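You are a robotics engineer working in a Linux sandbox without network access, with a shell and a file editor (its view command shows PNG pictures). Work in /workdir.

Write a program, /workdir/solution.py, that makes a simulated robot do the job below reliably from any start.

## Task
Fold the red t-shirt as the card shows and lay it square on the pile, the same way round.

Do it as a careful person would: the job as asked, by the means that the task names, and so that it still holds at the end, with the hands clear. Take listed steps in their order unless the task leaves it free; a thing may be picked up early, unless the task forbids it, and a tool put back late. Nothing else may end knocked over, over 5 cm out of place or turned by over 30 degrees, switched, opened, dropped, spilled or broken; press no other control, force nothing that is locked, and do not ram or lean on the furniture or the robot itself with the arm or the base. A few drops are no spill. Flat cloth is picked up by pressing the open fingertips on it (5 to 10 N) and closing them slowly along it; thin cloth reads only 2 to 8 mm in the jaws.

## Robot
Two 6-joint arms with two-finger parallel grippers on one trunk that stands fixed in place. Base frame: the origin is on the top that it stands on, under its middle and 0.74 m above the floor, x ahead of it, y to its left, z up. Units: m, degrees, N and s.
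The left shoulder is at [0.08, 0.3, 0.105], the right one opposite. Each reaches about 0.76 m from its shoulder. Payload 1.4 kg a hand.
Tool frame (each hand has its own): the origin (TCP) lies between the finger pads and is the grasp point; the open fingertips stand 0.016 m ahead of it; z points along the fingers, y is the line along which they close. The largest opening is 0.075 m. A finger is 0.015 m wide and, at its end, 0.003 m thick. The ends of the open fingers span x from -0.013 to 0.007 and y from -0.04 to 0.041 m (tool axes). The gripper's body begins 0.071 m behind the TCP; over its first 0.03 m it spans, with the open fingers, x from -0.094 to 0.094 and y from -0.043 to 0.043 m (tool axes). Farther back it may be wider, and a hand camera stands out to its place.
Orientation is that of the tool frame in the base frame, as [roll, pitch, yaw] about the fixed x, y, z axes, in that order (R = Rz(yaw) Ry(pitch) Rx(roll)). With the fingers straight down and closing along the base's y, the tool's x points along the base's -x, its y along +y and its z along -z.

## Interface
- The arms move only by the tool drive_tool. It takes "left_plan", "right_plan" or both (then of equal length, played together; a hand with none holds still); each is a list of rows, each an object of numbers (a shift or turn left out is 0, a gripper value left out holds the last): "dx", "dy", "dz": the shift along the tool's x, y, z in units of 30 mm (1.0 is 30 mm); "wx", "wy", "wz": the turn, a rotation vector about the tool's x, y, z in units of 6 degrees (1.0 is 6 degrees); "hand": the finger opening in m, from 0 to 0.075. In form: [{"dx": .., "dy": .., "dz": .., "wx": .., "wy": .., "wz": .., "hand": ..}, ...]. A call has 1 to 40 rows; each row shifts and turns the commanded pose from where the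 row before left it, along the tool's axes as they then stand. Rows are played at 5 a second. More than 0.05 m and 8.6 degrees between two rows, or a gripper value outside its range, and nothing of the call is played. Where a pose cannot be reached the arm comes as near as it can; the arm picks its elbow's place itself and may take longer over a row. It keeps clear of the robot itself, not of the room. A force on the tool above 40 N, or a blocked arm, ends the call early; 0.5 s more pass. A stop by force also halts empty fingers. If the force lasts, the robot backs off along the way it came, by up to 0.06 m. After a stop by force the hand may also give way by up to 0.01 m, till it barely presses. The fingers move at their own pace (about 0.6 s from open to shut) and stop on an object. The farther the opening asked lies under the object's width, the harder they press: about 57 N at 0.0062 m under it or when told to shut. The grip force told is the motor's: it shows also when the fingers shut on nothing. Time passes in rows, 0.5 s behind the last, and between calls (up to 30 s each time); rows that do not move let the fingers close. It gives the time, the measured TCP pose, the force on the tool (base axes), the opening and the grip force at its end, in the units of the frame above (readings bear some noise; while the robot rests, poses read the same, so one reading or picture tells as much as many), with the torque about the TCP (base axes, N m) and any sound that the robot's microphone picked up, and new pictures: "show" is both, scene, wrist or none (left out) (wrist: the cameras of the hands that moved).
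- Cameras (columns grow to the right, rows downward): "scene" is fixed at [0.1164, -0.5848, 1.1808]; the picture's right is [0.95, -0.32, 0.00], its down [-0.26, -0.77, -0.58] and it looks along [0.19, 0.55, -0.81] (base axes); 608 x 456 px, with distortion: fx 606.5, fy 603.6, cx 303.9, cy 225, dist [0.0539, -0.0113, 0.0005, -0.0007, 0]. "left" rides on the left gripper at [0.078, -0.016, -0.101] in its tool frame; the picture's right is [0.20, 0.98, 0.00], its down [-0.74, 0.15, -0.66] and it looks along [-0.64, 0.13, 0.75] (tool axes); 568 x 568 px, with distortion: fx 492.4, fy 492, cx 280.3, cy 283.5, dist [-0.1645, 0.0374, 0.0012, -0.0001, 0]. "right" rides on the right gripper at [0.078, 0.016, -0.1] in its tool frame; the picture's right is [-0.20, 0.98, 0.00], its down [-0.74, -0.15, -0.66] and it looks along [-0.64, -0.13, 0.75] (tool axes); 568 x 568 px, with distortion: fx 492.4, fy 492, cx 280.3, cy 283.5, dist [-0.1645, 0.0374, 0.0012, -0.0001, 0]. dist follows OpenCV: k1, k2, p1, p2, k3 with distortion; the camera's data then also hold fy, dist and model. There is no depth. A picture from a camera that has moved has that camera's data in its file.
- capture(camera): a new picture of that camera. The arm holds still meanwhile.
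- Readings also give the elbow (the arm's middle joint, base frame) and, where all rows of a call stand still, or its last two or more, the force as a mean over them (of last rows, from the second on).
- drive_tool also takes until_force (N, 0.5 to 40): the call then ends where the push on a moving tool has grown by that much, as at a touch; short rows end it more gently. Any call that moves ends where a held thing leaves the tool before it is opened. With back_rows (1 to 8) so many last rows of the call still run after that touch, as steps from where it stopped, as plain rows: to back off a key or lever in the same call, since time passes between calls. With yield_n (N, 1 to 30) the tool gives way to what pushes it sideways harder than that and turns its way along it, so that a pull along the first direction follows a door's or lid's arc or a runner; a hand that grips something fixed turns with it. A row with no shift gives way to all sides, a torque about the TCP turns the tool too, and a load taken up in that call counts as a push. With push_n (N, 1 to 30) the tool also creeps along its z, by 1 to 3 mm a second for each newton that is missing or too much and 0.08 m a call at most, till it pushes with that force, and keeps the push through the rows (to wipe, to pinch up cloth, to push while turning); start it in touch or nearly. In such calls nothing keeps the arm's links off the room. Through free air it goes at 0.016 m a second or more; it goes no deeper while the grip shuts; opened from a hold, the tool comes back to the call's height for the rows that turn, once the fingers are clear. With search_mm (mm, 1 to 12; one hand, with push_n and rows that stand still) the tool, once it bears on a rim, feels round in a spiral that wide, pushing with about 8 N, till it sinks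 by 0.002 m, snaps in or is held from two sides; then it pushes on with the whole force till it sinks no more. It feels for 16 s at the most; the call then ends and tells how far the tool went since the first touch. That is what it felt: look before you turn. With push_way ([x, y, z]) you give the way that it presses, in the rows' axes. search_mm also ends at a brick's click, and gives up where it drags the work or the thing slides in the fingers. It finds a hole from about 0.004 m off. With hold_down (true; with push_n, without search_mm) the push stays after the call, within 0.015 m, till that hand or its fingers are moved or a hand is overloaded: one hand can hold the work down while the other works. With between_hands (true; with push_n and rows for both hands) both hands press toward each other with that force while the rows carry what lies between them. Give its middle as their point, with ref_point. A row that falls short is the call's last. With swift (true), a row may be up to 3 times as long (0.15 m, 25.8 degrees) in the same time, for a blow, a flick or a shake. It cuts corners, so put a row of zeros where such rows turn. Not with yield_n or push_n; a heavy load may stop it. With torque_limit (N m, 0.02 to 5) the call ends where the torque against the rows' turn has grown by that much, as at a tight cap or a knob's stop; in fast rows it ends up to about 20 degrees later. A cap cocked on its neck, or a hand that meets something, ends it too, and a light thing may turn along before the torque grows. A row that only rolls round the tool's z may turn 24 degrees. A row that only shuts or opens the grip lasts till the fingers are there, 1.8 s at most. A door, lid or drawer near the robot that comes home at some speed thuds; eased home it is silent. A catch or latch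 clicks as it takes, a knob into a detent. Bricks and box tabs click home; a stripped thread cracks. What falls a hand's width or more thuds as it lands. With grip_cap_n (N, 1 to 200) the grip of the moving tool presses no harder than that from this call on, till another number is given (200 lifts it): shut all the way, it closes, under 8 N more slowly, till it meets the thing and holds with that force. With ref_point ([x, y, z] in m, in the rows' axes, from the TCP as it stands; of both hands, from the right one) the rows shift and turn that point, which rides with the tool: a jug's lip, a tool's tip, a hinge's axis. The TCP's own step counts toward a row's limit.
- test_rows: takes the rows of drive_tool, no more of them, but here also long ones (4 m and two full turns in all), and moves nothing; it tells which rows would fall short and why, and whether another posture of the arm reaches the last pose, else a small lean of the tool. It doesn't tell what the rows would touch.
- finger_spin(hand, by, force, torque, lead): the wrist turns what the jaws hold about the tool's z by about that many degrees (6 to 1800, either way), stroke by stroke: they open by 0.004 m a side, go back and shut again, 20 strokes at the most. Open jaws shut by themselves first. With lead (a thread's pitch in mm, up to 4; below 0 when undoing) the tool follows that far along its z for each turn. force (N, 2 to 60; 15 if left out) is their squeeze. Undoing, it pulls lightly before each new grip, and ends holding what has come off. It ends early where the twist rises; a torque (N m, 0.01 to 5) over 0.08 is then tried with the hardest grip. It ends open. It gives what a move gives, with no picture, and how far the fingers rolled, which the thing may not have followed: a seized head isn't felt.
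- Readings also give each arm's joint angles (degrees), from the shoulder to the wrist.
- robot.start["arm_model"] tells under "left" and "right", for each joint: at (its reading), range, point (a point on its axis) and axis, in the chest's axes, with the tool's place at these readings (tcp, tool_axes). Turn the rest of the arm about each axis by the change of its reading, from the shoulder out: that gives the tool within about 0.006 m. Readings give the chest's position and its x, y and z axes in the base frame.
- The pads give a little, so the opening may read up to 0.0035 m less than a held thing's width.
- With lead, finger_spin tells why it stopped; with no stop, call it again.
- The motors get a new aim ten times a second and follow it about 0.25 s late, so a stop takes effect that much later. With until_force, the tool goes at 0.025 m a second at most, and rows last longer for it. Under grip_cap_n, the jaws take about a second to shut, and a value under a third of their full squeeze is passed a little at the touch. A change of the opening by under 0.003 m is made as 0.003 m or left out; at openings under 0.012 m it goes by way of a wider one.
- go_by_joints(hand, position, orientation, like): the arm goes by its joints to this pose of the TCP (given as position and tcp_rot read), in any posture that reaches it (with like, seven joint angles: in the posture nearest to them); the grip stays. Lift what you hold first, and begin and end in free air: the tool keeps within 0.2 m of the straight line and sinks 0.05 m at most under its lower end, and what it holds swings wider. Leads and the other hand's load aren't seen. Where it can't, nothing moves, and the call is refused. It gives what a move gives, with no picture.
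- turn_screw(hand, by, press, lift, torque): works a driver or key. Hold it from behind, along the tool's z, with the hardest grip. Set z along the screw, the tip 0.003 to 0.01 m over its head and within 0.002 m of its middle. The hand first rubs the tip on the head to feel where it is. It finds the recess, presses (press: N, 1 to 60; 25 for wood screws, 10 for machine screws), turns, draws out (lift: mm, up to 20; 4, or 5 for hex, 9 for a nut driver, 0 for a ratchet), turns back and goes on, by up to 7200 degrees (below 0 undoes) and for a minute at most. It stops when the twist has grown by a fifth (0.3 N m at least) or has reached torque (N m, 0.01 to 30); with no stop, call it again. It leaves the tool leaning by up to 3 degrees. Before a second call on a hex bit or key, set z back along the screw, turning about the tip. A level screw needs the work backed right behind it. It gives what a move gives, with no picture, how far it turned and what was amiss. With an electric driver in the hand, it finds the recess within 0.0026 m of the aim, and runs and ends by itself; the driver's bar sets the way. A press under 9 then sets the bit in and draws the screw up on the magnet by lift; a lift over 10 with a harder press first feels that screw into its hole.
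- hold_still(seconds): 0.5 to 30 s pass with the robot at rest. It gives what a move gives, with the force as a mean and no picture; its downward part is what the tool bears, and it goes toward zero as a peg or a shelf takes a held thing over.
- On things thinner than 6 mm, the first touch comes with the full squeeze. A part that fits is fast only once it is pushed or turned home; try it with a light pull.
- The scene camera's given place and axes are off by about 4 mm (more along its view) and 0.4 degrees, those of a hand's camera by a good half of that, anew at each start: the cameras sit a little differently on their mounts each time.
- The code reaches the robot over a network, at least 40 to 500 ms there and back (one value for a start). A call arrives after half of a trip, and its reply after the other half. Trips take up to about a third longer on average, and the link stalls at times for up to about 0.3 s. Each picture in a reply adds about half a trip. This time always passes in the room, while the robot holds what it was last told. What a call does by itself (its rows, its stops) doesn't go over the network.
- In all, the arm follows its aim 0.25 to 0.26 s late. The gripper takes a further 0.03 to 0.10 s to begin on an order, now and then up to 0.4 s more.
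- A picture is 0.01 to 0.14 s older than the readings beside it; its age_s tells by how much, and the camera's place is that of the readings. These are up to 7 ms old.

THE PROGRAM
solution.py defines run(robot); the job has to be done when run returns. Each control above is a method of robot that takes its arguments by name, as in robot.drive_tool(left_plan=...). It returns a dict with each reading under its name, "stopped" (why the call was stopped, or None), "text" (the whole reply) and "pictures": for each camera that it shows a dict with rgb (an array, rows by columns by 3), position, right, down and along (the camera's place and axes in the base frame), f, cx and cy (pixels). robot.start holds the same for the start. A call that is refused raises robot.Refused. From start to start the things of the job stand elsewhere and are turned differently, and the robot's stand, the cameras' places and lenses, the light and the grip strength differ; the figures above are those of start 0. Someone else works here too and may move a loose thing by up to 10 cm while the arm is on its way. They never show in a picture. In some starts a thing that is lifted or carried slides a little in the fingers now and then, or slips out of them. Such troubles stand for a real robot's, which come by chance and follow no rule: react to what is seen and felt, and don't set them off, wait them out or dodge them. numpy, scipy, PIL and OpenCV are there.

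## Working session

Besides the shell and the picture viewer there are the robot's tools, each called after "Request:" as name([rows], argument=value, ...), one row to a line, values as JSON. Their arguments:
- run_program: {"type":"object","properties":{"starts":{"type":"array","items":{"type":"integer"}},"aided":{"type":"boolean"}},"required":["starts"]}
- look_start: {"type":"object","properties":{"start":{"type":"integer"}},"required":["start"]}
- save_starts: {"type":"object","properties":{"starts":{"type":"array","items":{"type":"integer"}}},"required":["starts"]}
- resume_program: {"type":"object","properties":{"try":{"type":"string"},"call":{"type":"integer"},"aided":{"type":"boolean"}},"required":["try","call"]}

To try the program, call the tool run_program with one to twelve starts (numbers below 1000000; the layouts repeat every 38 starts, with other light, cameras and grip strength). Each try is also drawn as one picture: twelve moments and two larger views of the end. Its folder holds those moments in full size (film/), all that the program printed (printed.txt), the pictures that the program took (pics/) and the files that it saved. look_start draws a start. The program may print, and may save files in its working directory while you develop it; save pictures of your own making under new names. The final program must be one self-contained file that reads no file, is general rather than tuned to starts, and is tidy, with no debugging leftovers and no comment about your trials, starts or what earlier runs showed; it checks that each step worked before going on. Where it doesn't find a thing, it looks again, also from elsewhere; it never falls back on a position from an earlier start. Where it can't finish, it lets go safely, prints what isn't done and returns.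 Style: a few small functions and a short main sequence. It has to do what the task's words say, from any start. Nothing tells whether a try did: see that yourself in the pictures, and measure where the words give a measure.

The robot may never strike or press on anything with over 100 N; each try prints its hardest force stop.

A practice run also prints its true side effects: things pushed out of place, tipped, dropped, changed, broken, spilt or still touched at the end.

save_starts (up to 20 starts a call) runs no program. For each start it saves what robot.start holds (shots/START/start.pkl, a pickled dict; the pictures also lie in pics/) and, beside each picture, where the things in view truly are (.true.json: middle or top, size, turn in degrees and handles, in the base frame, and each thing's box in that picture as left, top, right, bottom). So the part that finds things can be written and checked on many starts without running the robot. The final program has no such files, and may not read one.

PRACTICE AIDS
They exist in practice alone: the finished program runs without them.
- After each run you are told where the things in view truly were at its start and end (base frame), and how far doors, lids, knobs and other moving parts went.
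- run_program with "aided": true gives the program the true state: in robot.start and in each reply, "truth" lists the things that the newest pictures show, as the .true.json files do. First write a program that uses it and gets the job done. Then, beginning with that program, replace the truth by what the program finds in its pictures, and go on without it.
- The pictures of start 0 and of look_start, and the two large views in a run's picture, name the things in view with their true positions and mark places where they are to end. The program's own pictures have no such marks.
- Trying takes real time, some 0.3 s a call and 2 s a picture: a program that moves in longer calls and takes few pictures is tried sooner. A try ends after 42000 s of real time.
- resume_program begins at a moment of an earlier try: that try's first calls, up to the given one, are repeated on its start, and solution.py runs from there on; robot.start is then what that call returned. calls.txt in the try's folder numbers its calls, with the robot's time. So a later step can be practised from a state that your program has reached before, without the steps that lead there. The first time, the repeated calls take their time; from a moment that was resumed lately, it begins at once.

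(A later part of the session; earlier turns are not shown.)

```bash
cd /workdir/dev; cat parts/f_shirt.py
```

```text
# ------------------------------------------------------------------------------------------- the shirt's shapes

# Length, half the body's width, half the folded width, and how much cloth a pinch at an edge takes.
LENGTH, BODY, STRIP, BITE = 0.44, 0.155, 0.088, 0.022
# The width of the flap that a side fold makes at the hem, and how far above the hem that fold is pinched.
FLAP, HEM_GRIP = 0.068, 0.05
NECK = [(-0.05, -0.14), (-0.012, -0.058), (0, -0.05), (-0.008, 0), (0, 0.05), (-0.012, 0.058), (-0.05, 0.14)]
HALF_FOLDED = [(-0.19, -0.14), (-0.197, -0.18), (-0.115, -0.225), *NECK[:-1], (-0.03, STRIP),
               (-LENGTH, STRIP), (-LENGTH, -0.135), (-0.19, -0.14)]


def sided(outline, side):
    """An outline of a shirt whose left side (1) is folded in, for either side."""
    return (np.array(outline) * [1, side])[::side]


def end_of(depth, half_width):
    """The outline of a square end at the origin, with its two sides."""
    return [(depth, half_width), (0, half_width), (0, -half_width), (depth, -half_width)]


def shows_print(shirt):
    return shirt.holes.sum() * CELL ** 2 > 0.001


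def hem_frame(shirt, depth):
    """The pose of the hem, if it shows with so much of both sides. No end that is near the print is the hem."""
    hem, miss = shirt.fit(end_of(depth, BODY))
    near_print = shows_print(shirt) and np.median(local(hem, CELLS[shirt.holes])[:, 0]) < 0.14
    return hem if miss < 0.28 and not near_print else None


def flat_frame(shirt):
    """The pose of a shirt that lies spread out and where its hem ends, or None if it doesn't."""
    hem = hem_frame(shirt, 0.17)
    length = 0 if hem is None else shirt.extreme(hem, (1, 0), y=(-0.08, 0.08))[0]
    return (shifted(hem, length), -length) if 0.31 < length < 0.47 else None


def half_frame(shirt, side):
    """A half-folded shirt's pose, going by its folded edge, and how far its collar lies toward the open side."""
    pose, miss = shirt.fit(sided(HALF_FOLDED, side))
    if miss > 0.55:
        raise Failed("the first side is not folded in straight")
    pose = shirt.fit(sided([(-0.04, STRIP), (-LENGTH, STRIP), (-LENGTH, 0)], side), pose, (0.02, 0.02, 5))[0]
    top = shirt.extreme(pose, (1, 0), y=(-0.08, 0.08))[0]
    collar = shirt.fit(sided(NECK[:-1], side), shifted(pose, top), (0.012, 0.035, 12))[0]
    return pose, -0.7 * side * local(pose, collar)[1]


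def is_even(shirt, pose, side):
    """Whether a half-folded shirt has its full length, and a straight open side at about its due distance."""
    xs = np.linspace(0.03 - LENGTH, -0.25, 7)
    border = shirt.border(pose, -side, xs)
    line = np.polyval(np.polyfit(xs, border, 1), xs)
    return (shirt.extreme(pose, (1, 0), y=(-0.08, 0.08))[0] > -0.028 and np.abs(border - line).max() < 0.009
            and BODY - 0.042 < line.min() and line.max() < BODY + 0.025)


def packet_frame(shirt, angle):
    """Pose and size of a folded shirt whose collar points roughly along angle."""
    pose, size = np.r_[shirt.centre[:2], angle], PILE_SIZE
    for within in (30, 6):
        pose, miss = shirt.fit(box(*size), pose, (0.015, 0.015, within))
        low, high = np.percentile(local(pose, CELLS[shirt.mask])[:, :2], [2, 98], axis=0)
        pose, size = shifted(pose, *(low + high) / 2), (high - low) / 0.96
    if miss > 0.8 or np.abs(size - PILE_SIZE).max() > 0.03 or beyond(pose, size, shirt.rim).max() > 0.025:
        raise Failed("the folded shirt is not square or not of the pile's size")
    return pose, size


def collar_marks(pile, pose):
    """How strongly dark seams show where the collar of a folded shirt at this pose would be."""
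    patch, total = put(pose, grid(np.arange(0.04, 0.08, CELL), np.arange(-0.045, 0.045, CELL))), 0
    for view in pile.views:
        seams = np.abs(tints(view, 2)[2] - tints(view, 7)[2]) * view["unhidden"]
        total = total + at(from_above(view, np.dstack([seams, view["unhidden"]]), PILE_TOP), patch).sum(0)
    return total[0] / (total[1] + 1)


def pile_frame(pile):
    pose = pile.fit(PILE_OUTLINE)[0]
    pose = max(pose, shifted(pose, 0, 0, 180), key=lambda way: collar_marks(pile, way))
    pose, miss = pile.fit(PILE_OUTLINE, pose, (0.015, 0.015, 8))
    if miss > 0.5:
        raise Failed("the pile was not made out")
    return pose


# ------------------------------------------------------------------------------------------- where to work on it

PLACES = grid(np.arange(0.1, 0.56, 0.015), np.arange(-0.39, 0.4, 0.015), np.arange(-180, 180, 7.5))

# The hands' way up from a packet's fold, and down onto the pile.
FLIP_GRIP = 0.068
FLIP_LIFT = np.array([[(x, y, z) for y in (FLIP_GRIP, -FLIP_GRIP)]
                      for x, z in ((-0.1, 0.006), (-0.068, 0.1), (-0.038, 0.25))])
FLIP_LAY = np.array([[(x, y, z + PILE_TOP) for y in (-FLIP_GRIP, FLIP_GRIP)] for x, z in (
    (0.145, 0.225), (0.118, 0.19), (0.08, 0.155), (0.02, 0.095), (-0.042, 0.035), (-0.085, 0.016))])


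def arc(start, end):
    """The way of points that are folded over from start to end."""
    t = np.linspace(0, np.pi, 7)[:, None, None]
    rise = 0.42 * norm(end - start)[:, None] * np.sin(t)
    return start + (end - start) * (t / (2 * np.pi) + (1 - np.cos(t)) / 4) + rise * UP


def laying(length, far):
    """Distance from its end point, and height, along the way of a hand that lays down a hanging cloth.

    The hand starts at far; if that is less than the cloth's length, the rest is laid as a pleat.
    """
    near = 0.18 + (length - far) / 2
    slope = [(far - share * length, (0.98 - 0.96 * share) * length) for share in (0.55, 0.72)]
    if far < length:
        slope = [(near, length - 0.9 * (far - near)), (near - 0.02, 0.06)]
    between = ((far + slope[0][0]) / 2, (length + slope[0][1]) / 2 - 0.005)
    return np.array([(far, length + 0.06), (far, length - 0.015), between, *slope, (0.04, 0.03), (0, 0.007)])


def laying_back(end, length, far, width):
    """The (left, right) places of hands that lay a cloth down along -x."""
    return np.array([[(end + x, y, z) for y in (width / 2, -width / 2)] for x, z in laying(length, far)])


def laying_sideways(side):
    """The (left, right) places of hands that lay a shirt down by the line of its first fold."""
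    way = laying(STRIP + 0.24, STRIP + 0.29)
    way[0, 1] -= 0.03
    ends = (-0.017 - BITE, HEM_GRIP - LENGTH)[::side]
    return np.array([[(x, side * (STRIP - y), z) for x in ends] for y, z in way])


def on_trunk(x, half_width):
    """For all places, the cost of a rectangle of cloth being near the trunk."""
    trunk = -dot(turn(UP, -PLACES[:, 2]), level(PLACES)[:, None])
    return excess(0.08 - norm(trunk - np.clip(trunk, (x[0], -half_width, 0), (x[1], half_width, 0))), 0.015)


def lay_cost(room, lay):
    """For all places, the rough cost of the hands' way while they lay the shirt down."""
    way = np.r_[lay[1:], (lay[-4:-1] + lay[-3:]) / 2]
    return strain(put(PLACES, lay[[0, -3, -1]])) + room.brushing(put(PLACES, way)).sum((1, 2))


def cheapest(rough, exact, places=PLACES, tries=7):
    """The least cost of all places, and that place. The exact cost is added for those of least rough cost."""
    guess, found = rough.copy(), []
    for _ in range(tries):
        k = guess.argmin()
        extra = 0.5 * exact(places[k]).cost.sum()
        found.append((rough[k] + extra, k))
        apart = norm(wrap(places - places[k]) / np.resize([0.04, 0.04, 12], places.shape[1]))
        guess = np.maximum(guess, rough + extra * np.exp(-apart ** 2))
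    return min(found)[0], places[min(found)[1]]


def plan_fold(room, tips, yaw, lean):
    return plan(room, HANDS, tips[:, left_first(tips)], yaw, lean)


def plan_hang(room, grips, yaw, lay, slack=15, spins=None):
    """A path that lifts the shirt by its grips, spreads the hands above the start of lay, and goes along that."""
    halfway = level(0.65 * grips + 0.35 * lay[0]) + lay[0, 0, 2] / 2 * UP
    loose = min(norm(grips[0] - grips[1]), norm(lay[0, 0] - lay[0, 1]))
    tips = np.r_[[grips], narrowed(np.array([halfway, lay[0]]), loose), lay]
    return plan(room, HANDS, tips, yaw + heading(tips) - heading(tips)[0], slack=slack, spins=spins)


def strip_place(room, side):
    """Where to lay the shirt with this side folded in, so that the other folds can be made there."""
    lay, outline = laying_sideways(side), along(sided(HALF_FOLDED, side), 0.11)[0]
    edge = np.array([(0.015 - LENGTH, -side * (BODY - 0.012), 0), (-0.125, -side * 0.225, 0)])
    hem = np.array([(0.012 - LENGTH, y, 0) for y in (0.063, -0.063)])
    second = arc(edge, edge * [1, -1, 1] - vec(0, 2 * side * STRIP))
    last = arc(hem, hem * [0, 1, 1] + (-0.03, 0, 0.018))
    rough = (2 * room.crowding(put(PLACES, outline), 0.02) + 6 * room.crowding(put(PLACES, edge), 0.04)
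             + on_trunk((-LENGTH, 0), STRIP) + lay_cost(room, lay)
             + least_strain(put(PLACES, second[[0, -1]])) + 0.7 * least_strain(put(PLACES, last[::3])))
    return cheapest(rough, lambda place: plan_fold(room, put(place, last), place[2] + 90, 0.45), tries=14)


def fold_line(hem, side, border=BODY, middle=-0.008):
    """The (left, right) ends of the fold that takes in a shirt's right side (side 1) or its left."""
    return np.array([(-0.03, -side * (middle + STRIP)), (hem, -side * (border - FLAP))])[::side]


def first_cost(room, ends):
    return 2 * strain(ends[..., None, :, :]) + room.crowding(ends, 0.06) + room.brushing(ends).sum(-1)


def flat_lay(room, grips, yaw):
    """The hands' way to lay the shirt flat by its hem, with a pleat where the table is short."""
    found = []
    for length in (0.41, 0.365, 0.32):
        lay = laying_back(BITE - length, LENGTH - BITE, length - BITE, 0.26)
        onward = [cost + first_cost(room, put(PLACES, fold_line(-length, side)))
                  for side, (cost, _) in room.strips.items()]
        rough = (lay_cost(room, lay) + on_trunk((-length, 0), BODY) + np.min(onward, 0)
                 + 0.5 * room.crowding(put(PLACES, [*NECK[::2], (-length, BODY), (-length, -BODY)]), 0.035)
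                 + 0.1 * room.crowding(put(PLACES, [(-0.15, 0.22), (-0.15, -0.22)]), 0))
        cost, place = cheapest(rough, lambda place: plan_hang(room, grips, yaw, put(place, lay)))
        found.append((cost + excess(LENGTH - length, 0.05), put(place, lay)))
    return min(found, key=lambda option: option[0])[1]


def open_lay(room, grips, yaw):
    """The hands' way to lay the shirt down by its cuffs, so that they can reach its hem afterwards."""
    lay, hem = laying_back(-0.28, 0.36, 0.37, 0.455), put(PLACES, [(0, BODY), (0, -BODY)])
    lay[-2:, :, 2] += 0.02
    rough = (lay_cost(room, lay) + on_trunk((-0.28, 0), 0.22)
             + room.crowding(hem, 0.07) + 2 * least_strain(hem[:, None]) + 3 * room.crowding(put(PLACES, lay[-1]), 0.05)
             + room.crowding(put(PLACES, grid([0.07, -0.056, -0.14, -0.224], [-0.15, -0.05, 0.05, 0.15])), 0))
    return put(cheapest(rough, lambda place: plan_hang(room, grips, yaw, put(place, lay), 45))[1], lay)


def packet_crowding(room, poses, margin=0.02):
    return room.crowding(put(poses, grid([-0.5, 0, 0.5], [-0.5, 0, 0.5]) * PILE_SIZE), margin)


def out_of_the_way(room):
    """The nearest place for the pile that leaves room to spread the shirt out."""
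    places = room.pile + grid(np.arange(-20, 21), np.arange(-20, 21), [0]) * 0.02
    shift = norm(places - room.pile)
    cost = (packet_crowding(room, places, 0.04) + 20 * shift + 2 * (shift > 0)
            + excess(0.5 - norm(level(places) - vec(0.25)), 0.035)
            + np.min([stretch(hand, level(places)) for hand in HANDS], 0))
    return places[cost.argmin()]


def between_packets(a, b):
    """The least width of the lane between folded shirts at two poses."""
    lines = np.stack([a[:, 2], a[:, 2] + 90, b[:, 2], b[:, 2] + 90])
    halves = sum(np.abs(toward(lines - pose[:, 2])[..., :2]) @ PILE_SIZE / 2 for pose in (a, b))
    return (np.abs(dot(toward(lines), level(a - b))) - halves).max(0)


def turning_over(lift, lay):
    """The (left, right) way of hands that lift a packet, swing it round in front of the trunk and lay it down."""
    order = left_first(np.r_[lift, lay])
    ends = np.array([lift[-1], lay[0]])[:, order]
    angles, share = wrap(bearing(ends[:, 0] - ends[:, 1]) - 90) + 90, np.array([[1 / 3], [2 / 3]])
    middles = (1 - share) * ends[0].mean(0) + share * ends[1].mean(0)
    spans = FLIP_GRIP * toward(angles[0] + share * (angles[1] - angles[0])) * [[1], [-1]]
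    return np.r_[lift[:, order], middles[:, None] + spans, lay[:, order]]


def plan_flip(room, lift, lay):
    tips = turning_over(lift, lay)
    return plan(room, HANDS, tips, heading(tips), lean=1.0)


def flip_places(room, packet):
    """Where the packet and the pile are to lie, so that both hands can turn the one over onto the other."""
    room.keep_off()
    spots = np.r_[[packet], PLACES[::5]]
    docks = room.pile - grid(np.arange(-0.26, 0.45, 0.02), np.arange(-0.44, 0.45, 0.02), [0])
    spot_cost = packet_crowding(room, spots) + 3 * (spots != packet).any(1) + np.abs(wrap(spots - packet)[:, 2]) / 45
    home = room.pile if room.home is None else room.home
    dock_cost = packet_crowding(room, docks, 0.05) + 20 * np.abs(local(home, docks)).sum(1)
    options, rough = [], []
    for order in (1, -1):
        lifting = spot_cost + strain(put(spots, FLIP_LIFT[:, ::order]))
        landing = dock_cost + strain(put(docks, FLIP_LAY[:, ::order]))
        i, j = grid(np.argsort(lifting)[:1000], np.argsort(landing)[:100]).astype(int).T
        options.append(np.c_[spots[i], docks[j]])
        rough.append(lifting[i] + landing[j] + excess(0.04 - between_packets(spots[i], docks[j]), 0.012)
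                     + excess(0.04 - between_packets(spots[i], (docks[j] + room.pile) / 2), 0.012))
    best = cheapest(np.concatenate(rough), lambda o: plan_flip(room, put(o[:3], FLIP_LIFT), put(o[3:], FLIP_LAY)),
                    np.concatenate(options), 12)[1]
    room.keep_off(room.pile)
    return best[:3], best[3:]


def slide_way(room, start, goal):
    """Poses by which a packet gets to the goal without brushing anything."""
    change = np.r_[(goal - start)[:2], wrap(goal[2] - start[2])]
    vias = grid(np.arange(-0.12, 0.13, 0.02), np.arange(-0.12, 0.13, 0.02), [0, 0.5, 1])
    vias = np.c_[vias[:, :2] + change[:2] / 2, vias[:, 2] * change[2]][:, None]
    share = np.linspace(0, 1, 5)[1:, None]
    ways = start + np.concatenate([0 * vias, vias * share, vias + (change - vias) * share], 1)
    effort = ((np.diff(ways, axis=1) * [30, 30, 0.03]) ** 2).sum((1, 2))
    return ways[(packet_crowding(room, ways).sum(1) + effort).argmin()]


def plan_either(room, tips, yaw, lean, slack):
    """The path of whichever hand goes along tips better."""
    return min((plan(room, (hand,), tips[:, None], yaw[:, None], lean, slack) for hand in HANDS),
               key=lambda option: option.cost.sum())


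def plan_slide(room, start, goal):
    """A path of the open fingertips on the middle of the packet, and where that ends up."""
    way = slide_way(room, start, goal)
    return plan_either(room, level(way), way[:, 2] + 90, 0, 90), goal


def plan_tow(room, start, goal):
    """A path of the shut fingertips on the pile, ahead of its middle so that it trails straight."""
    way = slide_way(room, start, np.r_[goal[:2], start[2]])
    tips = level(way) + 0.06 * unit(level(goal - start)) + PILE_TOP * UP
    return plan_either(room, tips, way[:, 2], 0, 90), way[-1]


def pushes(room, start, goal):
    """Yields cost, path and end of each push, square on the pile's lowest shirt, that brings it nearer the goal."""
    for face, depth in zip((0, 90, 180, 270), np.tile(PILE_SIZE, 2) / 2):
        ahead, aside, _ = local(start + (0, 0, face), goal)
        for length in {min(ahead, 0.22), min(ahead, 0.11)} if ahead > 0.008 else ():
            change = np.clip([aside, wrap(goal[2] - start[2])], *np.outer([-length, length], [0.2, 90]))
            end = np.r_[put(start + (0, 0, face), (length, change[0]))[:2], start[2] + change[1]]
            way = np.linspace(start, end, 5)
            tips = put(way + (0, 0, face), (-depth - 0.01, 0, 0.011))
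            tips[0] -= 0.03 * toward(start[2] + face)
            path = plan_either(room, tips, way[:, 2] + face, -0.8, 0)
            yield 3 + path.cost.sum() + packet_crowding(room, way).sum(), path, end


def plan_push(room, start, goal):
    """Path and end of the first of the pushes that best take the pile to the goal; no path if none would help."""
    def amiss(pose):
        return excess(norm((goal - pose)[:2]) - 0.012, 0.008) + excess(abs(wrap(goal[2] - pose[2])) - 12, 4)

    best, ways = (amiss(start), (None, start)), [(0, start, None)]
    for _ in range(5):
        ways = [(so_far + cost, end, first or (path, end)) for so_far, pose, first in ways if so_far + 3 < best[0]
                for cost, path, end in pushes(room, pose, goal)]
        ways = sorted(ways, key=lambda way: way[0] + 100 * norm((goal - way[1])[:2]))[:4]
        best = min([best] + [(cost + amiss(end), first) for cost, end, first in ways], key=lambda option: option[0])
    return best[1]
```

```bash
cd /workdir/dev; cat parts/g_moves.py; cat fk4.py; cat all4.sh
```

```text
# ----------------------------------------------------------------------------------------------------- looking

def close_views(arms, room, target, count):
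    hand = nearer_hand(target)
    return arms.tour(hand, view_postures(room, hand, target, count))


def wide_views(arms, postures):
    return [view for hand in HANDS for view in arms.tour(hand, mirrored(hand, postures))]


def find(arms, room, views, test, z):
    """The shape of a shirt, with more looks where the views miss it or cut it off."""
    try:
        shape = Shape(views, test, z, doubt=0.1)
    except Failed:
        views = views + wide_views(arms, np.r_[TABLE_VIEWS, ROOM_VIEWS])
        shape = Shape(views, test, z, doubt=0.3)
    for _ in range(3):
        blind = shape.rim[at(depth_in(shape.unseen), shape.rim) > -0.008]
        if len(blind) < 3:
            break
        views = views + close_views(arms, room, blind[len(blind) // 2], 1)
        shape = Shape(views, test, z, doubt=0.1)
    return shape


def survey(arms, room, z=0.004):
    return find(arms, room, wide_views(arms, TABLE_VIEWS), is_red, z)


def inspect(arms, room, near, test, z):
    """The shape of a folded shirt, seen from right above it."""
    for _ in range(3):
        shape = find(arms, room, close_views(arms, room, vec(*near[:2], z), 3), test, z)
        if norm(shape.centre[:2] - near[:2]) < 0.05:
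            break
        near = shape.centre
    return shape


def find_packet(arms, room, near, under=0.0):
    shirt = inspect(arms, room, near, is_red, under + 0.012)
    return shirt, *packet_frame(shirt, near[2])


def find_stack(arms, room, near):
    """The shirt on the pile, which has to cover the pile and show its front."""
    shirt, pose, size = find_packet(arms, room, near, PILE_TOP)
    blue, other = votes(shirt.views, is_blue, PILE_TOP - 0.005)
    if (beyond(pose, size, CELLS[(blue > 1.5) & (other < 0.5)]) > 0.02).sum() * CELL ** 2 > 0.0001:
        raise Failed("the shirt does not lie square on the pile")
    red, other = votes(shirt.views, is_red, shirt.z)
    if ((other > red) & (beyond(pose, size, CELLS) < -0.02)).sum() * CELL ** 2 < 0.001:
        raise Failed("the shirt's front is not on top")
    return shirt, pose, size


def find_pile(arms, room, near):
    pile = inspect(arms, room, near, is_blue, 0.035)
    return pile, pile_frame(pile), PILE_SIZE


# ---------------------------------------------------------------------------------------------- handling cloth

def press_on(arms, shirt, path, opening, force):
    """Sets the open fingertips on the path's first point, unless the shirt has been moved."""
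    if path.cost.max() > 150:
        raise Failed("the hands cannot make the next move")
    arms.travel({hand: arms.solve(hand, *goal) for hand, goal in path.step(0).goals.items()}, opening, show="wrist")
    if shirt.strayed([arms.view(hand) for hand in path.hands]) > 0.2:
        raise Missed("the shirt has been moved")
    arms.go(path.step(1, 0.03 * UP, speed=0.2), path.step(1, 0.002 * UP, rows=2), path.step(1, rows=1, press=force))


def pinch(arms, shirt, path, opening=0.036, force=6):
    press_on(arms, shirt, path, opening, force)
    arms.go(Step(dict.fromkeys(path.hands), 0), path.step(1, 0.02 * UP, rows=2))
    if not all(map(arms.holds, path.hands)):
        raise Missed("the fingers shut on no cloth")


def carry(arms, path, first, last, speed):
    arms.go(*path.steps(first, last, speed))
    if not all(map(arms.holds, path.hands)):
        raise Failed("the cloth slipped out of the fingers")


def let_go(arms, path, opening=0.02):
    arms.go(Step(dict.fromkeys(path.hands), opening), path.step(-2, speed=0.08), path.step(-1))
    arms.park()


def tighten(arms, path, k, lag):
    """Draws the hands apart at a point of the path until the cloth holds them back; returns their distance."""
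    for width in np.arange(arms.span() + lag, 0.55, lag):
        arms.go(path.step(k, width=width, speed=0.2))
        if width - arms.span() > lag:
            break
    return arms.span()


def hang_and_lay(arms, room, shirt, grips, yaw, lay, opening=0.036, slack=15, lag=0.015):
    """Pinches the shirt at grips, lets it hang from a taut edge and lays it down along lay."""
    path = plan_hang(room, grips, yaw, lay, slack)
    pinch(arms, shirt, path, opening)
    carry(arms, path, 2, 4, 0.2)
    path = plan_hang(room, grips, yaw, narrowed(lay, tighten(arms, path, 3, lag) - 0.002), spins=path.spins)
    for first, last, speed in ((4, 5, 0.1), (5, 6, 0.1), (6, -2, 0.13)):
        carry(arms, path, first, last, speed)
    let_go(arms, path)
    return path.tips[-3]


def fold_over(arms, room, shirt, points, inward, land, speed, lean):
    """Pinches the shirt's edge near two points and folds it over; land tells where the held cloth goes."""
    edge = np.array([shirt.edge(point, inward) for point in points])
    tips = arc(edge + BITE * inward, land(edge + BITE * inward))
    tips[0] = edge + 0.01 * inward
    path = plan_fold(room, tips, bearing(inward) + 90, lean)
    pinch(arms, shirt, path)
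    carry(arms, path, 2, 5, speed)
    carry(arms, path, 5, -2, speed)
    let_go(arms, path)


def slide(arms, path, force):
    """Takes the fingertips, which touch the packet or the pile, along a path that slides it over the table."""
    for k in range(2, len(path.tips) - 2):
        arms.go(path.step(k, speed=0.08, spin=40, press=force))
        lag = level(path.tips[k, 0] - arms.pose(path.hands[0])[0])
        if norm(lag) > 0.045:
            raise Missed("the fingertips have stuck")
    arms.go(path.step(-3, lag, speed=0.04, press=force), path.step(-2, speed=0.1), path.step(-1))
    arms.park()


def put_down(arms):
    """Lays whatever the hands hold up on free table, lets go and parks them."""
    poses = {hand: arms.pose(hand) for hand in HANDS}
    lifted = [hand for hand in HANDS if arms.holds(hand) and poses[hand][0][2] > 0.05]
    for z in (0.25, 0.04) if lifted else ():
        spots = {hand: arms.room.open_spot() + vec(0, 0.12 * SIDE[hand] * (len(lifted) - 1), z) for hand in lifted}
        with suppress(Failed):
            arms.go(Step({hand: (spots[hand], poses[hand][1]) if hand in lifted else PARKED for hand in HANDS},
                         speed=0.15))
    poses = {hand: arms.pose(hand) for hand in HANDS}
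    low = {hand: (level(tip) + HOVER * UP, axes) for hand, (tip, axes) in poses.items() if tip[2] < HOVER}
    with suppress(Failed):
        arms.go(Step(dict.fromkeys(HANDS), 0.04), Step(low, speed=0.15))
    with suppress(Failed):
        arms.park()


@contextmanager
def may_miss(arms):
    """Lets go after a missed hold, so that the step can be tried again."""
    try:
        yield
    except Missed as trouble:
        print("Looking again:", trouble)
        put_down(arms)


def persistent(step):
    """Repeats a step, which begins with a look, while it misses its hold."""
    def tries(arms, room, *known):
        for _ in range(3):
            with may_miss(arms):
                return step(arms, room, *known)
        raise Failed("the fingers got no hold of the shirt")
    return tries


# dry run of the parts with ideal silhouettes: python3 fk4.py layouts...
exec(open("/workdir/dev/ld.py").read())
import fake as F0,os
from t1 import cardpts
S={};G=globals()
def poly_mask(P):
    m=np.zeros(CELLS.shape[:2],np.uint8);cv2.fillPoly(m,[((CORNER-np.asarray(P)[:,1::-1])/CELL).round().astype(np.int32)],1);return m>0
def votes(views,test,z):
    m=poly_mask(S['poly'] if test is is_red else put(S['pile'],PILE_OUTLINE))
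    if test is is_red and S.get('up'): c=np.mean(S['poly'],0);m&=norm(level(CELLS-c))>.025
    return 3.*m,3.*~m
def collar_marks(pile,pose): return -abs(wrap(pose[2]-S['pile'][2]))
def calibrate(arms): return [],[]
def true_init(s,views,pairs,home):
    n=S['n'];t=troom.LY[n];X,Y=CELLS[...,0],CELLS[...,1];off=((X-Y)/2**.5>troom.ED[n][1]) if n in troom.ED else (X<-.05)|(X>.66)
    o=t['wash basket'] if 'wash basket' in t else None;basket=poly_mask(put(o['centre'][:2]+[o['yaw']],box(*o['size'][:2]))) if o else off&False
    card=card_heights(cardpts(n));robot=(np.hypot(X,Y)<.05)|((X<.1)&(np.abs(np.abs(Y)-.3)<.1))
    s.free=~off&~basket&(card==0)&~robot;s.fixed=np.maximum(card,LOW_THING*basket);s.from_card=-depth_in(card>0);s.pile,s.home=S['pile'],None;s.keep_off(s.pile);S['room']=s
Room.__init__=true_init
HALF=np.array(NECK[3:]+[(-.11,.24),(-.192,.195),(-.185,BODY),(-.42,BODY)]);TEE=np.r_[HALF,HALF[:0:-1]*[1,-1]]
def hook(name,f):
    g=G[name]
    def w(*a,**k): r=g(*a,**k);f(r,a);S['polys'].append(S['poly']);return r
    G[name]=w
def frame_of(r): return np.r_[r.mean(0)[:2],bearing(r[0]-r[1])-90]
def s1(r,a): S['poly']=put(frame_of(r),[(.28,.155),(.1,.155),(0,.22),(0,-.22),(.1,-.155),(.28,-.155)])
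def s2(r,a): T=TEE.copy();T[T[:,0]<-.4,0]=-S['L'];S['poly']=put(shifted(frame_of(r),S['L']-BITE),T);S['up']=S['flip'];S['txt']+=' L%.2f'%S['L']
_fl=flat_lay
def flat_lay(*a): l=_fl(*a);S['L']=norm(level(l[0]-l[-1]))[0]+BITE;return l
def s3(r,a): S['poly']=put(a[1].strips[a[-1]][1],sided(HALF_FOLDED,a[-1]));S['up']=not S['up']
def s4(r,a): S['poly']=put(shifted(r,-.22),box(.44,.19))
def s5(r,a): S['poly']=put(r,box(.22,.18))
def s6(r,a):
    e=S['end']
    if S['what']=='slide': S['poly']=put(e,box(.22,.18))
    else:
        S['pile']=e
        if S['what']=='push': S['poly']=put(e,box(.22,.18))
        else: S['txt']+='T%.2f'%norm((e-S['room'].home)[:2])
def s7(r,a): S['poly']=put(S['pile'],box(.22,.18));S['up']=True;S['txt']+='F'
for k,f in zip('lay_by_corners lay_by_hem lay_over fold_second_side fold_hem slide turn_over'.split(),(s1,s2,s3,s4,s5,s6,s7)): hook(k,f)
def _pl(name):
    g=G['plan_'+name]
    def w(*a): r=g(*a);S['end']=r[1];S['what']=name;return r
    G['plan_'+name]=w;return w
SLIDE_PACKET=(find_packet,_pl('slide'),*SLIDE_PACKET[2:]);TOW_PILE=(find_pile,_pl('tow'),*TOW_PILE[2:]);_pl('push')
def pat_smooth(*a): pass
ATTEMPTS=1
def tighten(arms,path,k,lag): w=norm(path.tips[4,0]-path.tips[4,1])+.016;arms.go(path.step(k,width=w));return w
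_press=press_on
def press_on(arms,shirt,path,*a): S['txt']+=' %d'%path.cost.sum();os.environ.get('V') and path.cost.sum()>30 and print(path.hands,path.cost.round(),path.tips[[1,-3]].round(2).tolist(),[(joints_for(h,path.tips[1,i],path.axes[1,i])[0].round(),own_gap(balls(h,joints_for(h,path.tips[1,i],path.axes[1,i])[0])).round(3)) for i,h in enumerate(path.hands)]);_press(arms,shirt,path,*a)
Arms.holds=lambda s,h:s.reply[h+'_opening']<.001
class Fake(F0.Fake):
    def drive_tool(s,left_plan=None,right_plan=None,swift=False,show='none'):
        P={h+'_plan':p for h,p in zip(HANDS,(left_plan,right_plan)) if p};f=sys._getframe(3);f=f.f_back if f.f_code.co_name=='travel' else f;tag=f.f_code.co_name+'<'+f.f_back.f_code.co_name
        for i in range(len(list(P.values())[0])):
            r=F0.Fake.drive_tool(s,**{k:p[i:i+1] for k,p in P.items()},swift=swift,show=show);s.t-=.7
            if 'room' in S:
                B={h:balls(h,s_q(s,h)) for h in HANDS};worse=lambda k,d:d<-.004 and S['bad'].__setitem__(k,min(d,S['bad'].get(k,0)))
                w='%d:%s%s'%(len(S['polys']),f.f_code.co_name[:5],'H'*(show=='wrist' and f.f_code.co_name=='press_on') or (f.f_locals.get('first','')))
                worse('ARMS'+w,gap(*B.values()));worse('LIM'+w,-.01*('LIMIT' in r['text']))
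                for h in HANDS:
                    S.get('what')!='slide' and S['polys'] and f.f_code.co_name!='slide' and  worse('TIP'+h[0]+w,S['room'].distance(s.p[h][0]+s.p[h][1]@TIP)-.026);worse('ROOM'+h[0]+w,S['room'].clearance(B[h]));worse('SELF'+h[0]+w,own_gap(B[h]))
                    if f.f_code.co_name in('park','tour') or w[-1]=='H': worse('LOW'+h[0]+w,(s.p[h][0]+s.p[h][1]@TIP)[2]-.08)
        s.t+=.7;s.calls=getattr(s,'calls',0)+1;return {**r,'text':''}
def s_q(s,h): p,R=s.p[h];return joints_for(h,p+R@TIP,R)[0]
ims=[];lab=[]
for a in sys.argv[1:]:
    n=int(a.rstrip('f'));t=troom.LY[n];b=t['folded blue t-shirt'];r=t['red t-shirt'];S.clear();g=np.r_[r['centre'][:2],bearing(np.array(r['neck'])-r['centre'])]
    S.update(n=n,flip=a[-1]=='f',pile=np.r_[b['centre'][:2],b['yaw']+90],txt='',bad={},polys=[],poly=put(g,[(.12,.01),(.11,.03),(.06,.05),(0,.09),(-.06,.08),(-.11,.045),(-.085,.02),(-.085,-.04),(-.03,-.085),(0,-.08),(.02,-.11),(.05,-.08),(.06,-.03),(.12,-.02)]))
    R=Fake(n);c=time.process_time();print('==',a,end=' ');run(R);print('   t %.0f calls %d cpu %.0f'%(R.t,R.calls,time.process_time()-c),S['txt'],*['%s %d'%(k,v*1e3) for k,v in S['bad'].items()],sep=' | ')
    room=S['room'];im=np.dstack([90*room.free+40]*3).astype(np.uint8);im[...,2]=np.clip(im[...,2]+room.fixed*600,0,255)
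    ims.append(paint(im,[np.r_[p,p[:1]] for p in S['polys']],crop=(.75,-.02,.7,-.3) if S['pile'][1]>0 else (.75,-.02,.3,-.7),scale=.7));lab.append(a)
mont(ims,5,'/workdir/tmp/t%s.png'%os.environ.get('K',''),lab)
export OMP_NUM_THREADS=1 OPENBLAS_NUM_THREADS=1
(K=2 python3 fk4.py ${1:-0 1 2 3 5 7 8 13 14 15 16 17 18 22 23 24 27 29 30 32 36 37} > /tmp/a.txt 2>&1 &  python3 fk4.py ${2:-4 9 20 33 28 6 31 10 25 12 19 21 11f 26f 34f} > /tmp/b.txt 2>&1; wait); cat /tmp/a.txt /tmp/b.txt | sed 's/The shirt is folded and lies on the pile.//; s/t [0-9]* calls [0-9]* cpu [0-9]* |//; s/aside //' | paste - - | tr -s ' \t' ' ' | cut -c1-220
```

```bash
cd /workdir/dev; cat parts/b_cal.py parts/c_see.py
```

```text
# ------------------------------------------------------------------------------------------------- calibration

# Spread of an arm's errors: six joint offsets, the turn and the shift of its camera, the shift of its foot.
ERROR_SPREAD = np.array([0.5, 0.15, 0.15, 3, 2, 3] + [0.25] * 3 + [0.0015] * 3 + [0.008] * 2)
TABLE_VIEWS = np.array([[22, -15, 88, 76, -45, -110], [-5, -5, 85, 72, -45, -110], [-12, -25, 95, 78, -45, -110]])
ROOM_VIEWS = np.array([[-19, 3, 85, 66, -27, -80], [0, -15, 83, 78, -59, -100], [4, -13, 101, 76, -10, -90],
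                       [14, -29, 95, 74, 14, -97], [7, -27, 86, 78, 11, -87], [14, -28, 83, 79, 34, -101],
                       [-25, -27, 103, 77, 51, -99]])


def mirrored(hand, postures):
    """Postures of the left arm, for either arm."""
    return postures * np.array([SIDE[hand], 1, 1, 1, SIDE[hand], SIDE[hand]], float)


def camera_pose(view, errors):
    tip, axes = posed(view["hand"], view["q"], errors)
    return tip + axes @ (view["mount"][0] + errors[9:12]), axes @ view["mount"][1] @ turn(errors[6:9])


def largest(mask, weight=1.0):
    """The connected part of a mask that has the most weight."""
    labels = ndimage.label(mask)[0]
    return (labels == np.bincount(labels.ravel(), (mask * weight).ravel()).argmax()) & mask


def optics(views):
    """The pixels of a hand's camera that its own dark fingers leave free, and the colour that white has in it."""
    bright = np.percentile([cv2.blur(view["rgb"], (5, 5)).max(2) for view in views], 85, axis=0)
    bright[-1] = 0
    fingers = np.maximum.accumulate(largest(bright < 0.6 * np.median(bright[:len(bright) // 2])), 0)
    pixels = np.concatenate([view["rgb"][::8, ::8].reshape(-1, 3) for view in views])
    white = np.median(pixels[pixels[:, 1] >= np.percentile(pixels[:, 1], 78)], 0)
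    return {"unhidden": cv2.dilate(fingers.astype(np.uint8), np.ones((13, 13))) == 0, "white": white}


def features(view):
    """Rays (in camera axes) and descriptors of a picture's marked spots."""
    grey = cv2.createCLAHE(3, (6, 6)).apply(cv2.GaussianBlur(view["rgb"][..., 0], (0, 0), 0.8))
    spots, marks = cv2.SIFT_create(1500, contrastThreshold=0.012).detectAndCompute(
        grey, 255 * view["unhidden"].astype(np.uint8))
    if len(spots) < 2:
        return np.ones((2, 3)), np.zeros((2, 128), np.float32)
    lens = np.array([[view["f"], 0, view["cx"]], [0, view["fy"], view["cy"]], [0, 0, 1]])
    rays = cv2.undistortPointsIter(np.array([[spot.pt] for spot in spots]), lens, np.array(view["dist"]),
                                   None, None, (3, 20, 1e-9))[:, 0]
    return np.c_[rays, np.ones(len(rays))], np.sqrt(marks / marks.sum(1, keepdims=True))


def matches(views):
    """For each pair of views, their numbers and the rays of the spots that both show."""
    found, pairs = [features(view) for view in views], []
    for i, (rays, marks) in enumerate(found):
        for j, (other_rays, other_marks) in enumerate(found[:i]):
            likeness = marks @ other_marks.T
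            best, second = likeness.argmax(1), np.partition(likeness, -2, 1)[:, -2]
            mutual = likeness.argmax(0)[best] == np.arange(len(best))
            good = mutual & (1 - likeness.max(1) < 0.6 * (1 - second))
            good &= norm(rays - other_rays[best]) > 0.01
            pairs.append((i, j, rays[good], other_rays[best[good]]))
    return pairs


def consistent(pairs):
    """A sample of the matches that agree on one camera motion per pair of views."""
    kept = []
    for i, j, a, b in pairs:
        if len(a) < 12:
            continue
        agree = cv2.findEssentialMat(a[:, :2], b[:, :2], np.eye(3), cv2.RANSAC, 0.999, 0.002)[1]
        if agree is not None and agree.sum() > max(11, len(a) / 2):
            kept += [(i, j, a[k], b[k]) for k in np.random.default_rng(0).permutation(np.flatnonzero(agree))[:50]]
    if len(kept) < 200:
        raise Failed("the cameras show too little to calibrate the arms")
    return [np.array(column) for column in zip(*kept)]


def fit_errors(views, pairs):
    """The arms' errors that make the rays of matched spots meet."""
    i, j, a, b = consistent(pairs)

    def errors(scaled):
        return dict(zip(HANDS, scaled.reshape(2, -1) * ERROR_SPREAD))

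    def misses(scaled):
        eyes, axes = map(np.array, zip(*[camera_pose(view, errors(scaled)[view["hand"]]) for view in views]))
        line, u, w = unit(eyes[j] - eyes[i]), dot(axes[i], a[:, None]), dot(axes[j], b[:, None])
        m, n = np.cross(line, u), np.cross(line, w)
        return dot(m, w) / np.sqrt(dot(m, m) + dot(n, n) + 1e-4) * views[0]["f"]

    scaled, eye = np.zeros(2 * len(ERROR_SPREAD)), np.eye(2 * len(ERROR_SPREAD))
    for round_ in range(10):
        miss = misses(scaled)
        weight = 0.4 / np.sqrt(1 + (miss / max(0.5, 8 / 2 ** round_)) ** 2)
        slopes = np.array([(misses(scaled + 1e-3 * e) - miss) * weight / 1e-3 for e in eye])
        scaled -= np.linalg.solve(slopes @ slopes.T + eye, slopes @ (miss * weight) + scaled)
    return errors(scaled)


def orbit(hand, centre):
    """Postures that show a thing on the table from several sides."""
    side, postures = SIDE[hand], []
    for swing, z, back, tilt in ((-70, .2, .07, 0), (-35, .15, .08, -10), (0, .2, .1, 0), (35, .15, .08, -10),
                                 (70, .2, .07, 0), (30, .2, .15, 20), (-30, .23, .15, 20)):
        tip = centre - back * toward(bearing(centre - BASE[hand]) + side * swing)
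        tip = vec(np.clip(tip[0], 0.19, 0.5), side * np.clip(side * tip[1], -0.15, 0.22), z)
        out = bearing(tip - BASE[hand])
        postures.append(reach(hand, tip, tool(out + np.clip(wrap(bearing(centre - tip) - out), -80, 80), tilt)))
    return postures


def calibrate(arms):
    """Looks round the room and at the shirt, learns the arms' errors, and returns the views and their matches."""
    views = []
    for hand in HANDS:
        views += arms.tour(hand, mirrored(hand, np.r_[TABLE_VIEWS, ROOM_VIEWS]))
        arms.optics[hand] = optics([view for view in views if view["hand"] == hand])
    centre = Shape([arms.placed(view) for view in views], is_red, 0.03, doubt=0.5).centre
    for hand in HANDS:
        views += arms.tour(hand, orbit(hand, centre))
        arms.optics[hand] = optics([view for view in views if view["hand"] == hand])
    views = [arms.placed(view) for view in views]
    pairs = matches(views)
    arms.errors = fit_errors(views, pairs)
    return [arms.placed(view) for view in views], pairs


# ------------------------------------------------------------------------------------------------------ vision

CELL, CORNER = 0.002, 0.85
CELLS = np.stack(np.meshgrid(CORNER - CELL * np.arange(475), CORNER - CELL * np.arange(850), [0.0], indexing="ij"),
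                 -1)[:, :, 0].astype(np.float32)


def at(chart, points):
    """A table chart's values in the cells under the points."""
    row, column = [np.clip(((CORNER - points[..., k]) / CELL + 0.5).astype(int), 0, chart.shape[k] - 1) for k in (0, 1)]
    return chart[row, column]


def depth_in(mask):
    """Distance of each cell from the mask's border, negative outside."""
    inside, outside = [cv2.distanceTransform(m.astype(np.uint8), cv2.DIST_L2, 5) for m in (mask, ~mask)]
    return (np.maximum(inside - 0.5, 0) - np.maximum(outside - 0.5, 0)) * CELL


def from_above(view, image, z, cells=CELLS):
    """An image of a view, charted onto the level plane at height z."""
    ray = (cells.astype(np.float32) + (z * UP - view["eye"]).astype(np.float32)) @ view["axes"].astype(np.float32)
    x, y = [ray[..., k] / np.maximum(ray[..., 2], 1e-3) for k in (0, 1)]
    k1, k2, p1, p2, _ = map(float, view["dist"])
    r = np.minimum(x * x + y * y, 1.2)
    bulge = 1 + k1 * r + k2 * r * r
    column = view["cx"] + view["f"] * (x * bulge + 2 * p1 * x * y + p2 * (r + 2 * x * x))
    row = view["cy"] + view["fy"] * (y * bulge + p1 * (r + 2 * y * y) + 2 * p2 * x * y)
    column, row = np.clip([column, row], -2, 2000).astype(np.float32)
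    return cv2.remap(image.astype(np.float32), column, row, cv2.INTER_LINEAR)


def tints(view, blur=0.8):
    """Logarithms of red over green, blue over green, and green."""
    shares = (cv2.GaussianBlur(view["rgb"], (0, 0), blur) + np.float32(4)) / np.float32(view["white"] + 4)
    red, green, blue = np.moveaxis(np.log(shares), -1, 0)
    return red - green, blue - green, green


def is_red(view):
    return tints(view)[0] > 0.39


def is_blue(view):
    red, blue, _ = tints(view)
    return (blue - red > 0.35) & (blue > 0.06)


def votes(views, test, z):
    """For each cell, how many views pass the test there and how many fail it."""
    tally = 0
    for view in views:
        passed = test(view)
        tally = tally + from_above(view, np.dstack([passed, ~passed]) & view["unhidden"][..., None], z)
    return tally[..., 0], tally[..., 1]


def relief(views, cells, levels):
    """For each cell, the level at which the views agree best on the cloth's weave, and how well they do."""
    weaves, scores = [], []
    for view in views:
        red = np.log(view["rgb"][..., 0].astype(np.float32) + 8)
        weave = cv2.GaussianBlur(red, (0, 0), 0.9) - cv2.GaussianBlur(red, (0, 0), 4)
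        weave /= np.sqrt(cv2.GaussianBlur(weave ** 2, (0, 0), 5) + 1e-5)
        weaves.append(np.dstack([weave, np.ones_like(weave)]) * view["unhidden"][..., None])
    for z in levels:
        charts = np.array([from_above(view, weave, z, cells) for view, weave in zip(views, weaves)])
        pairs = cv2.GaussianBlur(charts.sum(0) ** 2 - (charts ** 2).sum(0), (0, 0), 6)
        scores.append(pairs[..., 0] / (pairs[..., 1] + 0.6))
    return levels[np.argmax(scores, 0)], np.max(scores, 0)


class Shape:
    """The outline, at height z, of the largest thing that has the tested colour in the views."""

    def __init__(self, views, test, z, doubt=0.0):
        yes, no = votes(views, test, z)
        coloured = ndimage.binary_opening((yes > 0.5) & (no < 0.5 + doubt * yes))
        self.views, self.test, self.z, self.unseen = views, test, z, yes + no < 0.5
        self.mask = ndimage.binary_fill_holes(largest(coloured, yes))
        if self.mask.sum() * CELL ** 2 < 0.005:
            raise Failed("a shirt was not found")
        self.holes = self.mask & (yes < 0.5) & (no > 0.5)
        self.depth, self.centre = depth_in(self.mask), CELLS[self.mask].mean(0, dtype=float)
        cells = max(cv2.findContours(self.mask.astype(np.uint8), cv2.RETR_EXTERNAL, cv2.CHAIN_APPROX_NONE)[0], key=len)
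        self.rim = ndimage.gaussian_filter1d(CELLS[cells[:, 0, 1], cells[:, 0, 0]].astype(float), 1.5, 0, mode="wrap")

    def inside(self, points):
        cells = [(CORNER - points[..., k]) / CELL for k in (0, 1)]
        return ndimage.map_coordinates(self.depth, cells, order=1, mode="nearest")

    def strayed(self, views):
        """The share of the colour that newer views show near the shape, but well outside it."""
        yes = votes(views, self.test, self.z)[0]
        return yes[(-0.13 < self.depth) & (self.depth < -0.03)].sum() / (yes[self.depth > -0.13].sum() + 500)

    def edge(self, point, inward):
        """Where a line through the point, going inward, enters the shape."""
        line = point + np.arange(-0.04, 0.07, 0.001)[:, None] * inward
        within = self.inside(line) > 0
        if within[0] or not within.any():
            raise Missed("the shirt's edge is not where it should be")
        return line[within.argmax()]

    def extreme(self, pose, direction, x=(-1, 1), y=(-1, 1)):
        """The rim's farthest point in a direction, within the given ranges, all in the frame of a pose."""
        p = local(pose, self.rim)
        p = p[(x[0] < p[:, 0]) & (p[:, 0] < x[1]) & (y[0] < p[:, 1]) & (p[:, 1] < y[1])]
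        if not len(p):
            raise Failed("the shirt is not where it should be")
        return p[dot(p, vec(*direction)).argmax()]

    def tips(self, radius=0.03):
        """The rim's corners and the directions in which they point."""
        cells = CELLS[self.mask]
        round_ = [cells[near] for near in cKDTree(cells).query_ball_point(self.rim, radius)]
        share = np.array([len(near) for near in round_]) * CELL ** 2 / (np.pi * radius ** 2)
        share = ndimage.gaussian_filter1d(share, 2, mode="wrap")
        corners = np.flatnonzero((share == ndimage.minimum_filter1d(share, 31, mode="wrap")) & (share < 0.42))
        return self.rim[corners], unit(self.rim[corners] - [round_[k].mean(0) for k in corners])

    def border(self, pose, side, xs):
        """How far the rim lies from a pose's x axis, on one side of it, at each of xs."""
        return np.array([side * self.extreme(pose, (0, side), x=(x - 0.008, x + 0.008))[1] for x in xs])

    def misfit(self, poses, points, normals, scale=0.007):
        """From 0 where the outline lies on the rim to 1 where it is far outside, and more where it is within."""
        depths = self.inside(put(poses, points + np.array([-0.006, 0.006, 0.018])[:, None, None] * normals))
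        misses = (depths[..., :2, :] - [[0.006], [-0.006]]) ** 2
        return (misses / (misses + scale ** 2)).mean((-1, -2)) + 2 * (depths[..., 2, :] > 0).mean(-1)

    def fit(self, outline, near=None, within=(0.1, 0.1, 30)):
        """The pose at which a piece of outline best lies on the rim, and its misfit."""
        points, normals = along(outline)
        if near is None:
            rim, outward = along(self.rim, 0.01)
            k = np.linspace(0, len(points) - 1, 9).astype(int)[1:-1]
            angles = (bearing(outward)[:, None] - bearing(normals[k])).ravel()
            places = np.repeat(rim, len(k), 0) - dot(turn(UP, angles), np.tile(points[k], (len(rim), 1))[:, None])
            poses = np.c_[places[:, :2], angles]
        else:
            offsets = grid(*[np.linspace(-1, 1, 11)] * 3) * within
            poses = np.c_[put(near, offsets[:, :2])[:, :2], near[2] + offsets[:, 2]]
        middle = points.mean(0)
        poses[:, :2], points = put(poses, middle)[:, :2], points - middle
        poses = poses[np.argsort(self.misfit(poses, points, normals, 0.012))[:12]]
        for size in np.repeat([0.003, 0.0015, 0.0007], 3):
            tried = poses[:, None] + size * grid(*[[0, -1, 1]] * 3) * [1, 1, 400]
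            miss = self.misfit(tried, points, normals)
            poses = tried[np.arange(len(poses)), miss.argmin(1)]
        return shifted(poses[miss.min(1).argmin()], *-middle[:2]), miss.min()


def along(corners, step=0.012):
    """Evenly spaced points and outward normals along a line of corners that runs anticlockwise."""
    corners = put((0, 0, 0), corners)
    way = np.r_[0, np.cumsum(norm(np.diff(corners, axis=0)))]
    marks = np.arange(step / 2, way[-1], step)
    behind, points, ahead = [np.stack([np.interp(marks + d, way, c) for c in corners.T], -1)
                             for d in (-step / 2, 0, step / 2)]
    return points, np.cross(unit(ahead - behind), UP)


def beyond(pose, size, points):
    """How far points lie outside a rectangle; negative within it."""
    return (np.abs(local(pose, points)[..., :2]) - np.divide(size, 2)).max(-1)


def box(length, width):
    return np.array([(1, -1), (1, 1), (-1, 1), (-1, -1), (1, -1)]) * (length / 2, width / 2)
```

```bash
cd /workdir/dev; cat ed.py; cat ld.py; cat fake.py | head -80; cat x_full.py; wc -l harness.py x_log.py
```

```text
def sub(f,*pairs):
    f='/workdir/dev/'+f;s=open(f).read()
    for a,b in zip(pairs[::2],pairs[1::2]):
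        assert a in s,(f,a[:60]);s=s.replace(a,b)
    open(f,'w').write(s)
def between(f,a,b,new):
    f='/workdir/dev/'+f;s=open(f).read();i=s.index(a);j=s.index(b,i) if b else len(s);open(f,'w').write(s[:i]+new+s[j:])
import sys,pickle,time,glob; sys.path.insert(0,'/workdir/dev')
exec(''.join(open(f).read() for f in sorted(glob.glob('/workdir/dev/parts/*.py'))))
from util import mont
import troom
def load(run):
    D=pickle.load(open(f'/workdir/runs/{run}/log.pkl','rb'))
    if 'optics' not in D: D['optics']={h:optics([{'rgb':cv2.imdecode(l['pics'][h]['rgb'],-1)} for l in D['log'][:42] if h in l['pics']][:17]) for h in HANDS}
    return D
def unpack(D,v):
    v={**v,'rgb':cv2.imdecode(v['rgb'],-1)}
    if 'hand' in v: v['eye'],v['axes']=camera_pose(v,D['errors'][v['hand']]);v.update(D['optics'][v['hand']])
    return v
def tours(D,name,k=1): return [unpack(D,v) for l in D['log'] if l['names'][0]=='tour' and name in l['names'][k:] for c,v in l['pics'].items() if c in HANDS]
def oldview(v): return {**v,'eye':np.array(v['position']),'axes':np.array([v['right'],v['down'],v['along']]).T,'unhidden':v['free']}
def photo(views,z=0.004,power=4):
    t=w=0
    for v in views:
        d=np.minimum(cv2.distanceTransform(np.pad(v['unhidden'].astype(np.uint8),1),cv2.DIST_L2,3)[1:-1,1:-1],150)/150
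        k=from_above(v,d,z)[...,None]**power;t=t+from_above(v,v['rgb'],z)*k;w=w+k
    return (t/(w+1e-9)).astype(np.uint8)
def paint(im,polys=(),dots=(),crop=(0.66,0.02,0.5,-0.34),scale=1.25,masks=()):
    im=cv2.resize(im,None,fx=scale,fy=scale,interpolation=cv2.INTER_AREA if scale<1 else cv2.INTER_LINEAR);f=lambda P:((CORNER-np.asarray(P)[...,1::-1])/CELL*scale+(scale-1)/2).round().astype(np.int32)
    cols=[(255,255,0),(0,255,255),(0,255,0),(255,0,255),(255,255,255)]
    for m,c in zip(masks,cols[::-1]): cv2.polylines(im,cv2.findContours(cv2.resize(m.astype(np.uint8),im.shape[1::-1],interpolation=0),cv2.RETR_LIST,cv2.CHAIN_APPROX_NONE)[0],True,c)
    for k,P in enumerate(polys): cv2.polylines(im,[np.ascontiguousarray(f(P))],False,cols[k%5])
    for p in dots: cv2.circle(im,tuple(map(int,f(p))),2,(0,0,255),-1)
    (c0,r0),(c1,r1)=f(np.array([[crop[0],crop[2]],[crop[1],crop[3]]]));return im[max(r0,0):r1,max(c0,0):c1]
# kinematic stand-in: python3 fake.py start
import sys,os,importlib.util; sys.path.insert(0,'/workdir/dev')
from lib import *
import lib
lib.fit=lambda V:{h:np.zeros(15) for h in HANDS}
class Refused(Exception): pass
class Fake:
    Refused=Refused
    def __init__(s,n):
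        s.start=pickle.load(open(f'/workdir/shots/{n%38}/start.pkl','rb')); s.t=0
        s.p={h:(np.array(s.start[h+'_position']),Rot.from_euler('xyz',s.start[h+'_tcp_rot'],degrees=True).as_matrix()) for h in HANDS}; s.o={h:0.075 for h in HANDS}
        s.T=list(pickle.load(open('/workdir/tmp/layouts.pkl','rb'))[n%38].values()); s.start['truth']=s.T
    def reply(s,txt='',pics=()):
        r=dict(time_s=s.t,stopped=None,text=txt,pictures={k:s.start['pictures'][k] for k in pics},truth=s.T)
        for h in HANDS:
            p,R=s.p[h];q,m=ik(h,p+R@TIP,R);g=SIDE[h];j=q*[-g,1,1,1,g,-g]+[0,0,0,0,90,0]
            r.update({h+'_joint angles':np.insert(j,2,0).tolist(),h+'_position':p.tolist(),h+'_contact_force':[0,0,0],h+'_opening':s.o[h]})
        return r
    def go_by_joints(s,**k): raise Refused("x")
    def drive_tool(s,left_plan=None,right_plan=None,swift=False,show='none',**k):
        P={h:p for h,p in zip(HANDS,(left_plan,right_plan)) if p}; txt=set()
        for i in range(len(list(P.values())[0])):
            for h in P:
                w=P[h][i];p,R=s.p[h];d=np.array([w.get(a,0) for a in('dx','dy','dz')])*.03;a=np.array([w.get(a,0) for a in('wx','wy','wz')])*6.
                if np.linalg.norm(d)>0.05*(1+2*swift) or np.linalg.norm(a)>8.6*(1+2*swift): raise Refused(f'row {i} {h} {d} {a}')
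                s.p[h]=(p+R@d,R@turn(a,1));s.o[h]=w.get('hand',s.o[h])
            B=[]
            for h in HANDS:
                q,m=ik(h,s.p[h][0]+s.p[h][1]@TIP,s.p[h][1]);B.append(balls(h,q))
                if m<-0.5: txt.add(h+' LIMIT')
                if selfgap(B[-1])<0: txt.add(h+' SELF')
            if gap(*B)<0: txt.add('ARMS')
            s.t+=0.2
        s.t+=0.7
        return s.reply('\n'.join(txt),{'none':[],'scene':['scene'],'wrist':list(P),'both':list(P)+['scene']}[show])
if __name__=='__main__':
  for n in map(int,sys.argv[1:]):
    d=f'/tmp/fake/000_start{n}';os.makedirs(d,exist_ok=True);os.chdir(d)
    sp=importlib.util.spec_from_file_location('sol','/workdir/solution.py');m=importlib.util.module_from_spec(sp);sp.loader.exec_module(m)
    F=Fake(n);m.run(F);print('start',n,'time',F.t)
ATTEMPTS = 1
def run(robot):
    _STATE['scene'] = ('carry', 'pinch', 'park', 'slide')
    try: _run(robot)
    except Exception: _tb.print_exc(limit=-3, file=_sys.stdout)
    finally: save()
  41 harness.py
  34 x_log.py
  75 total
```

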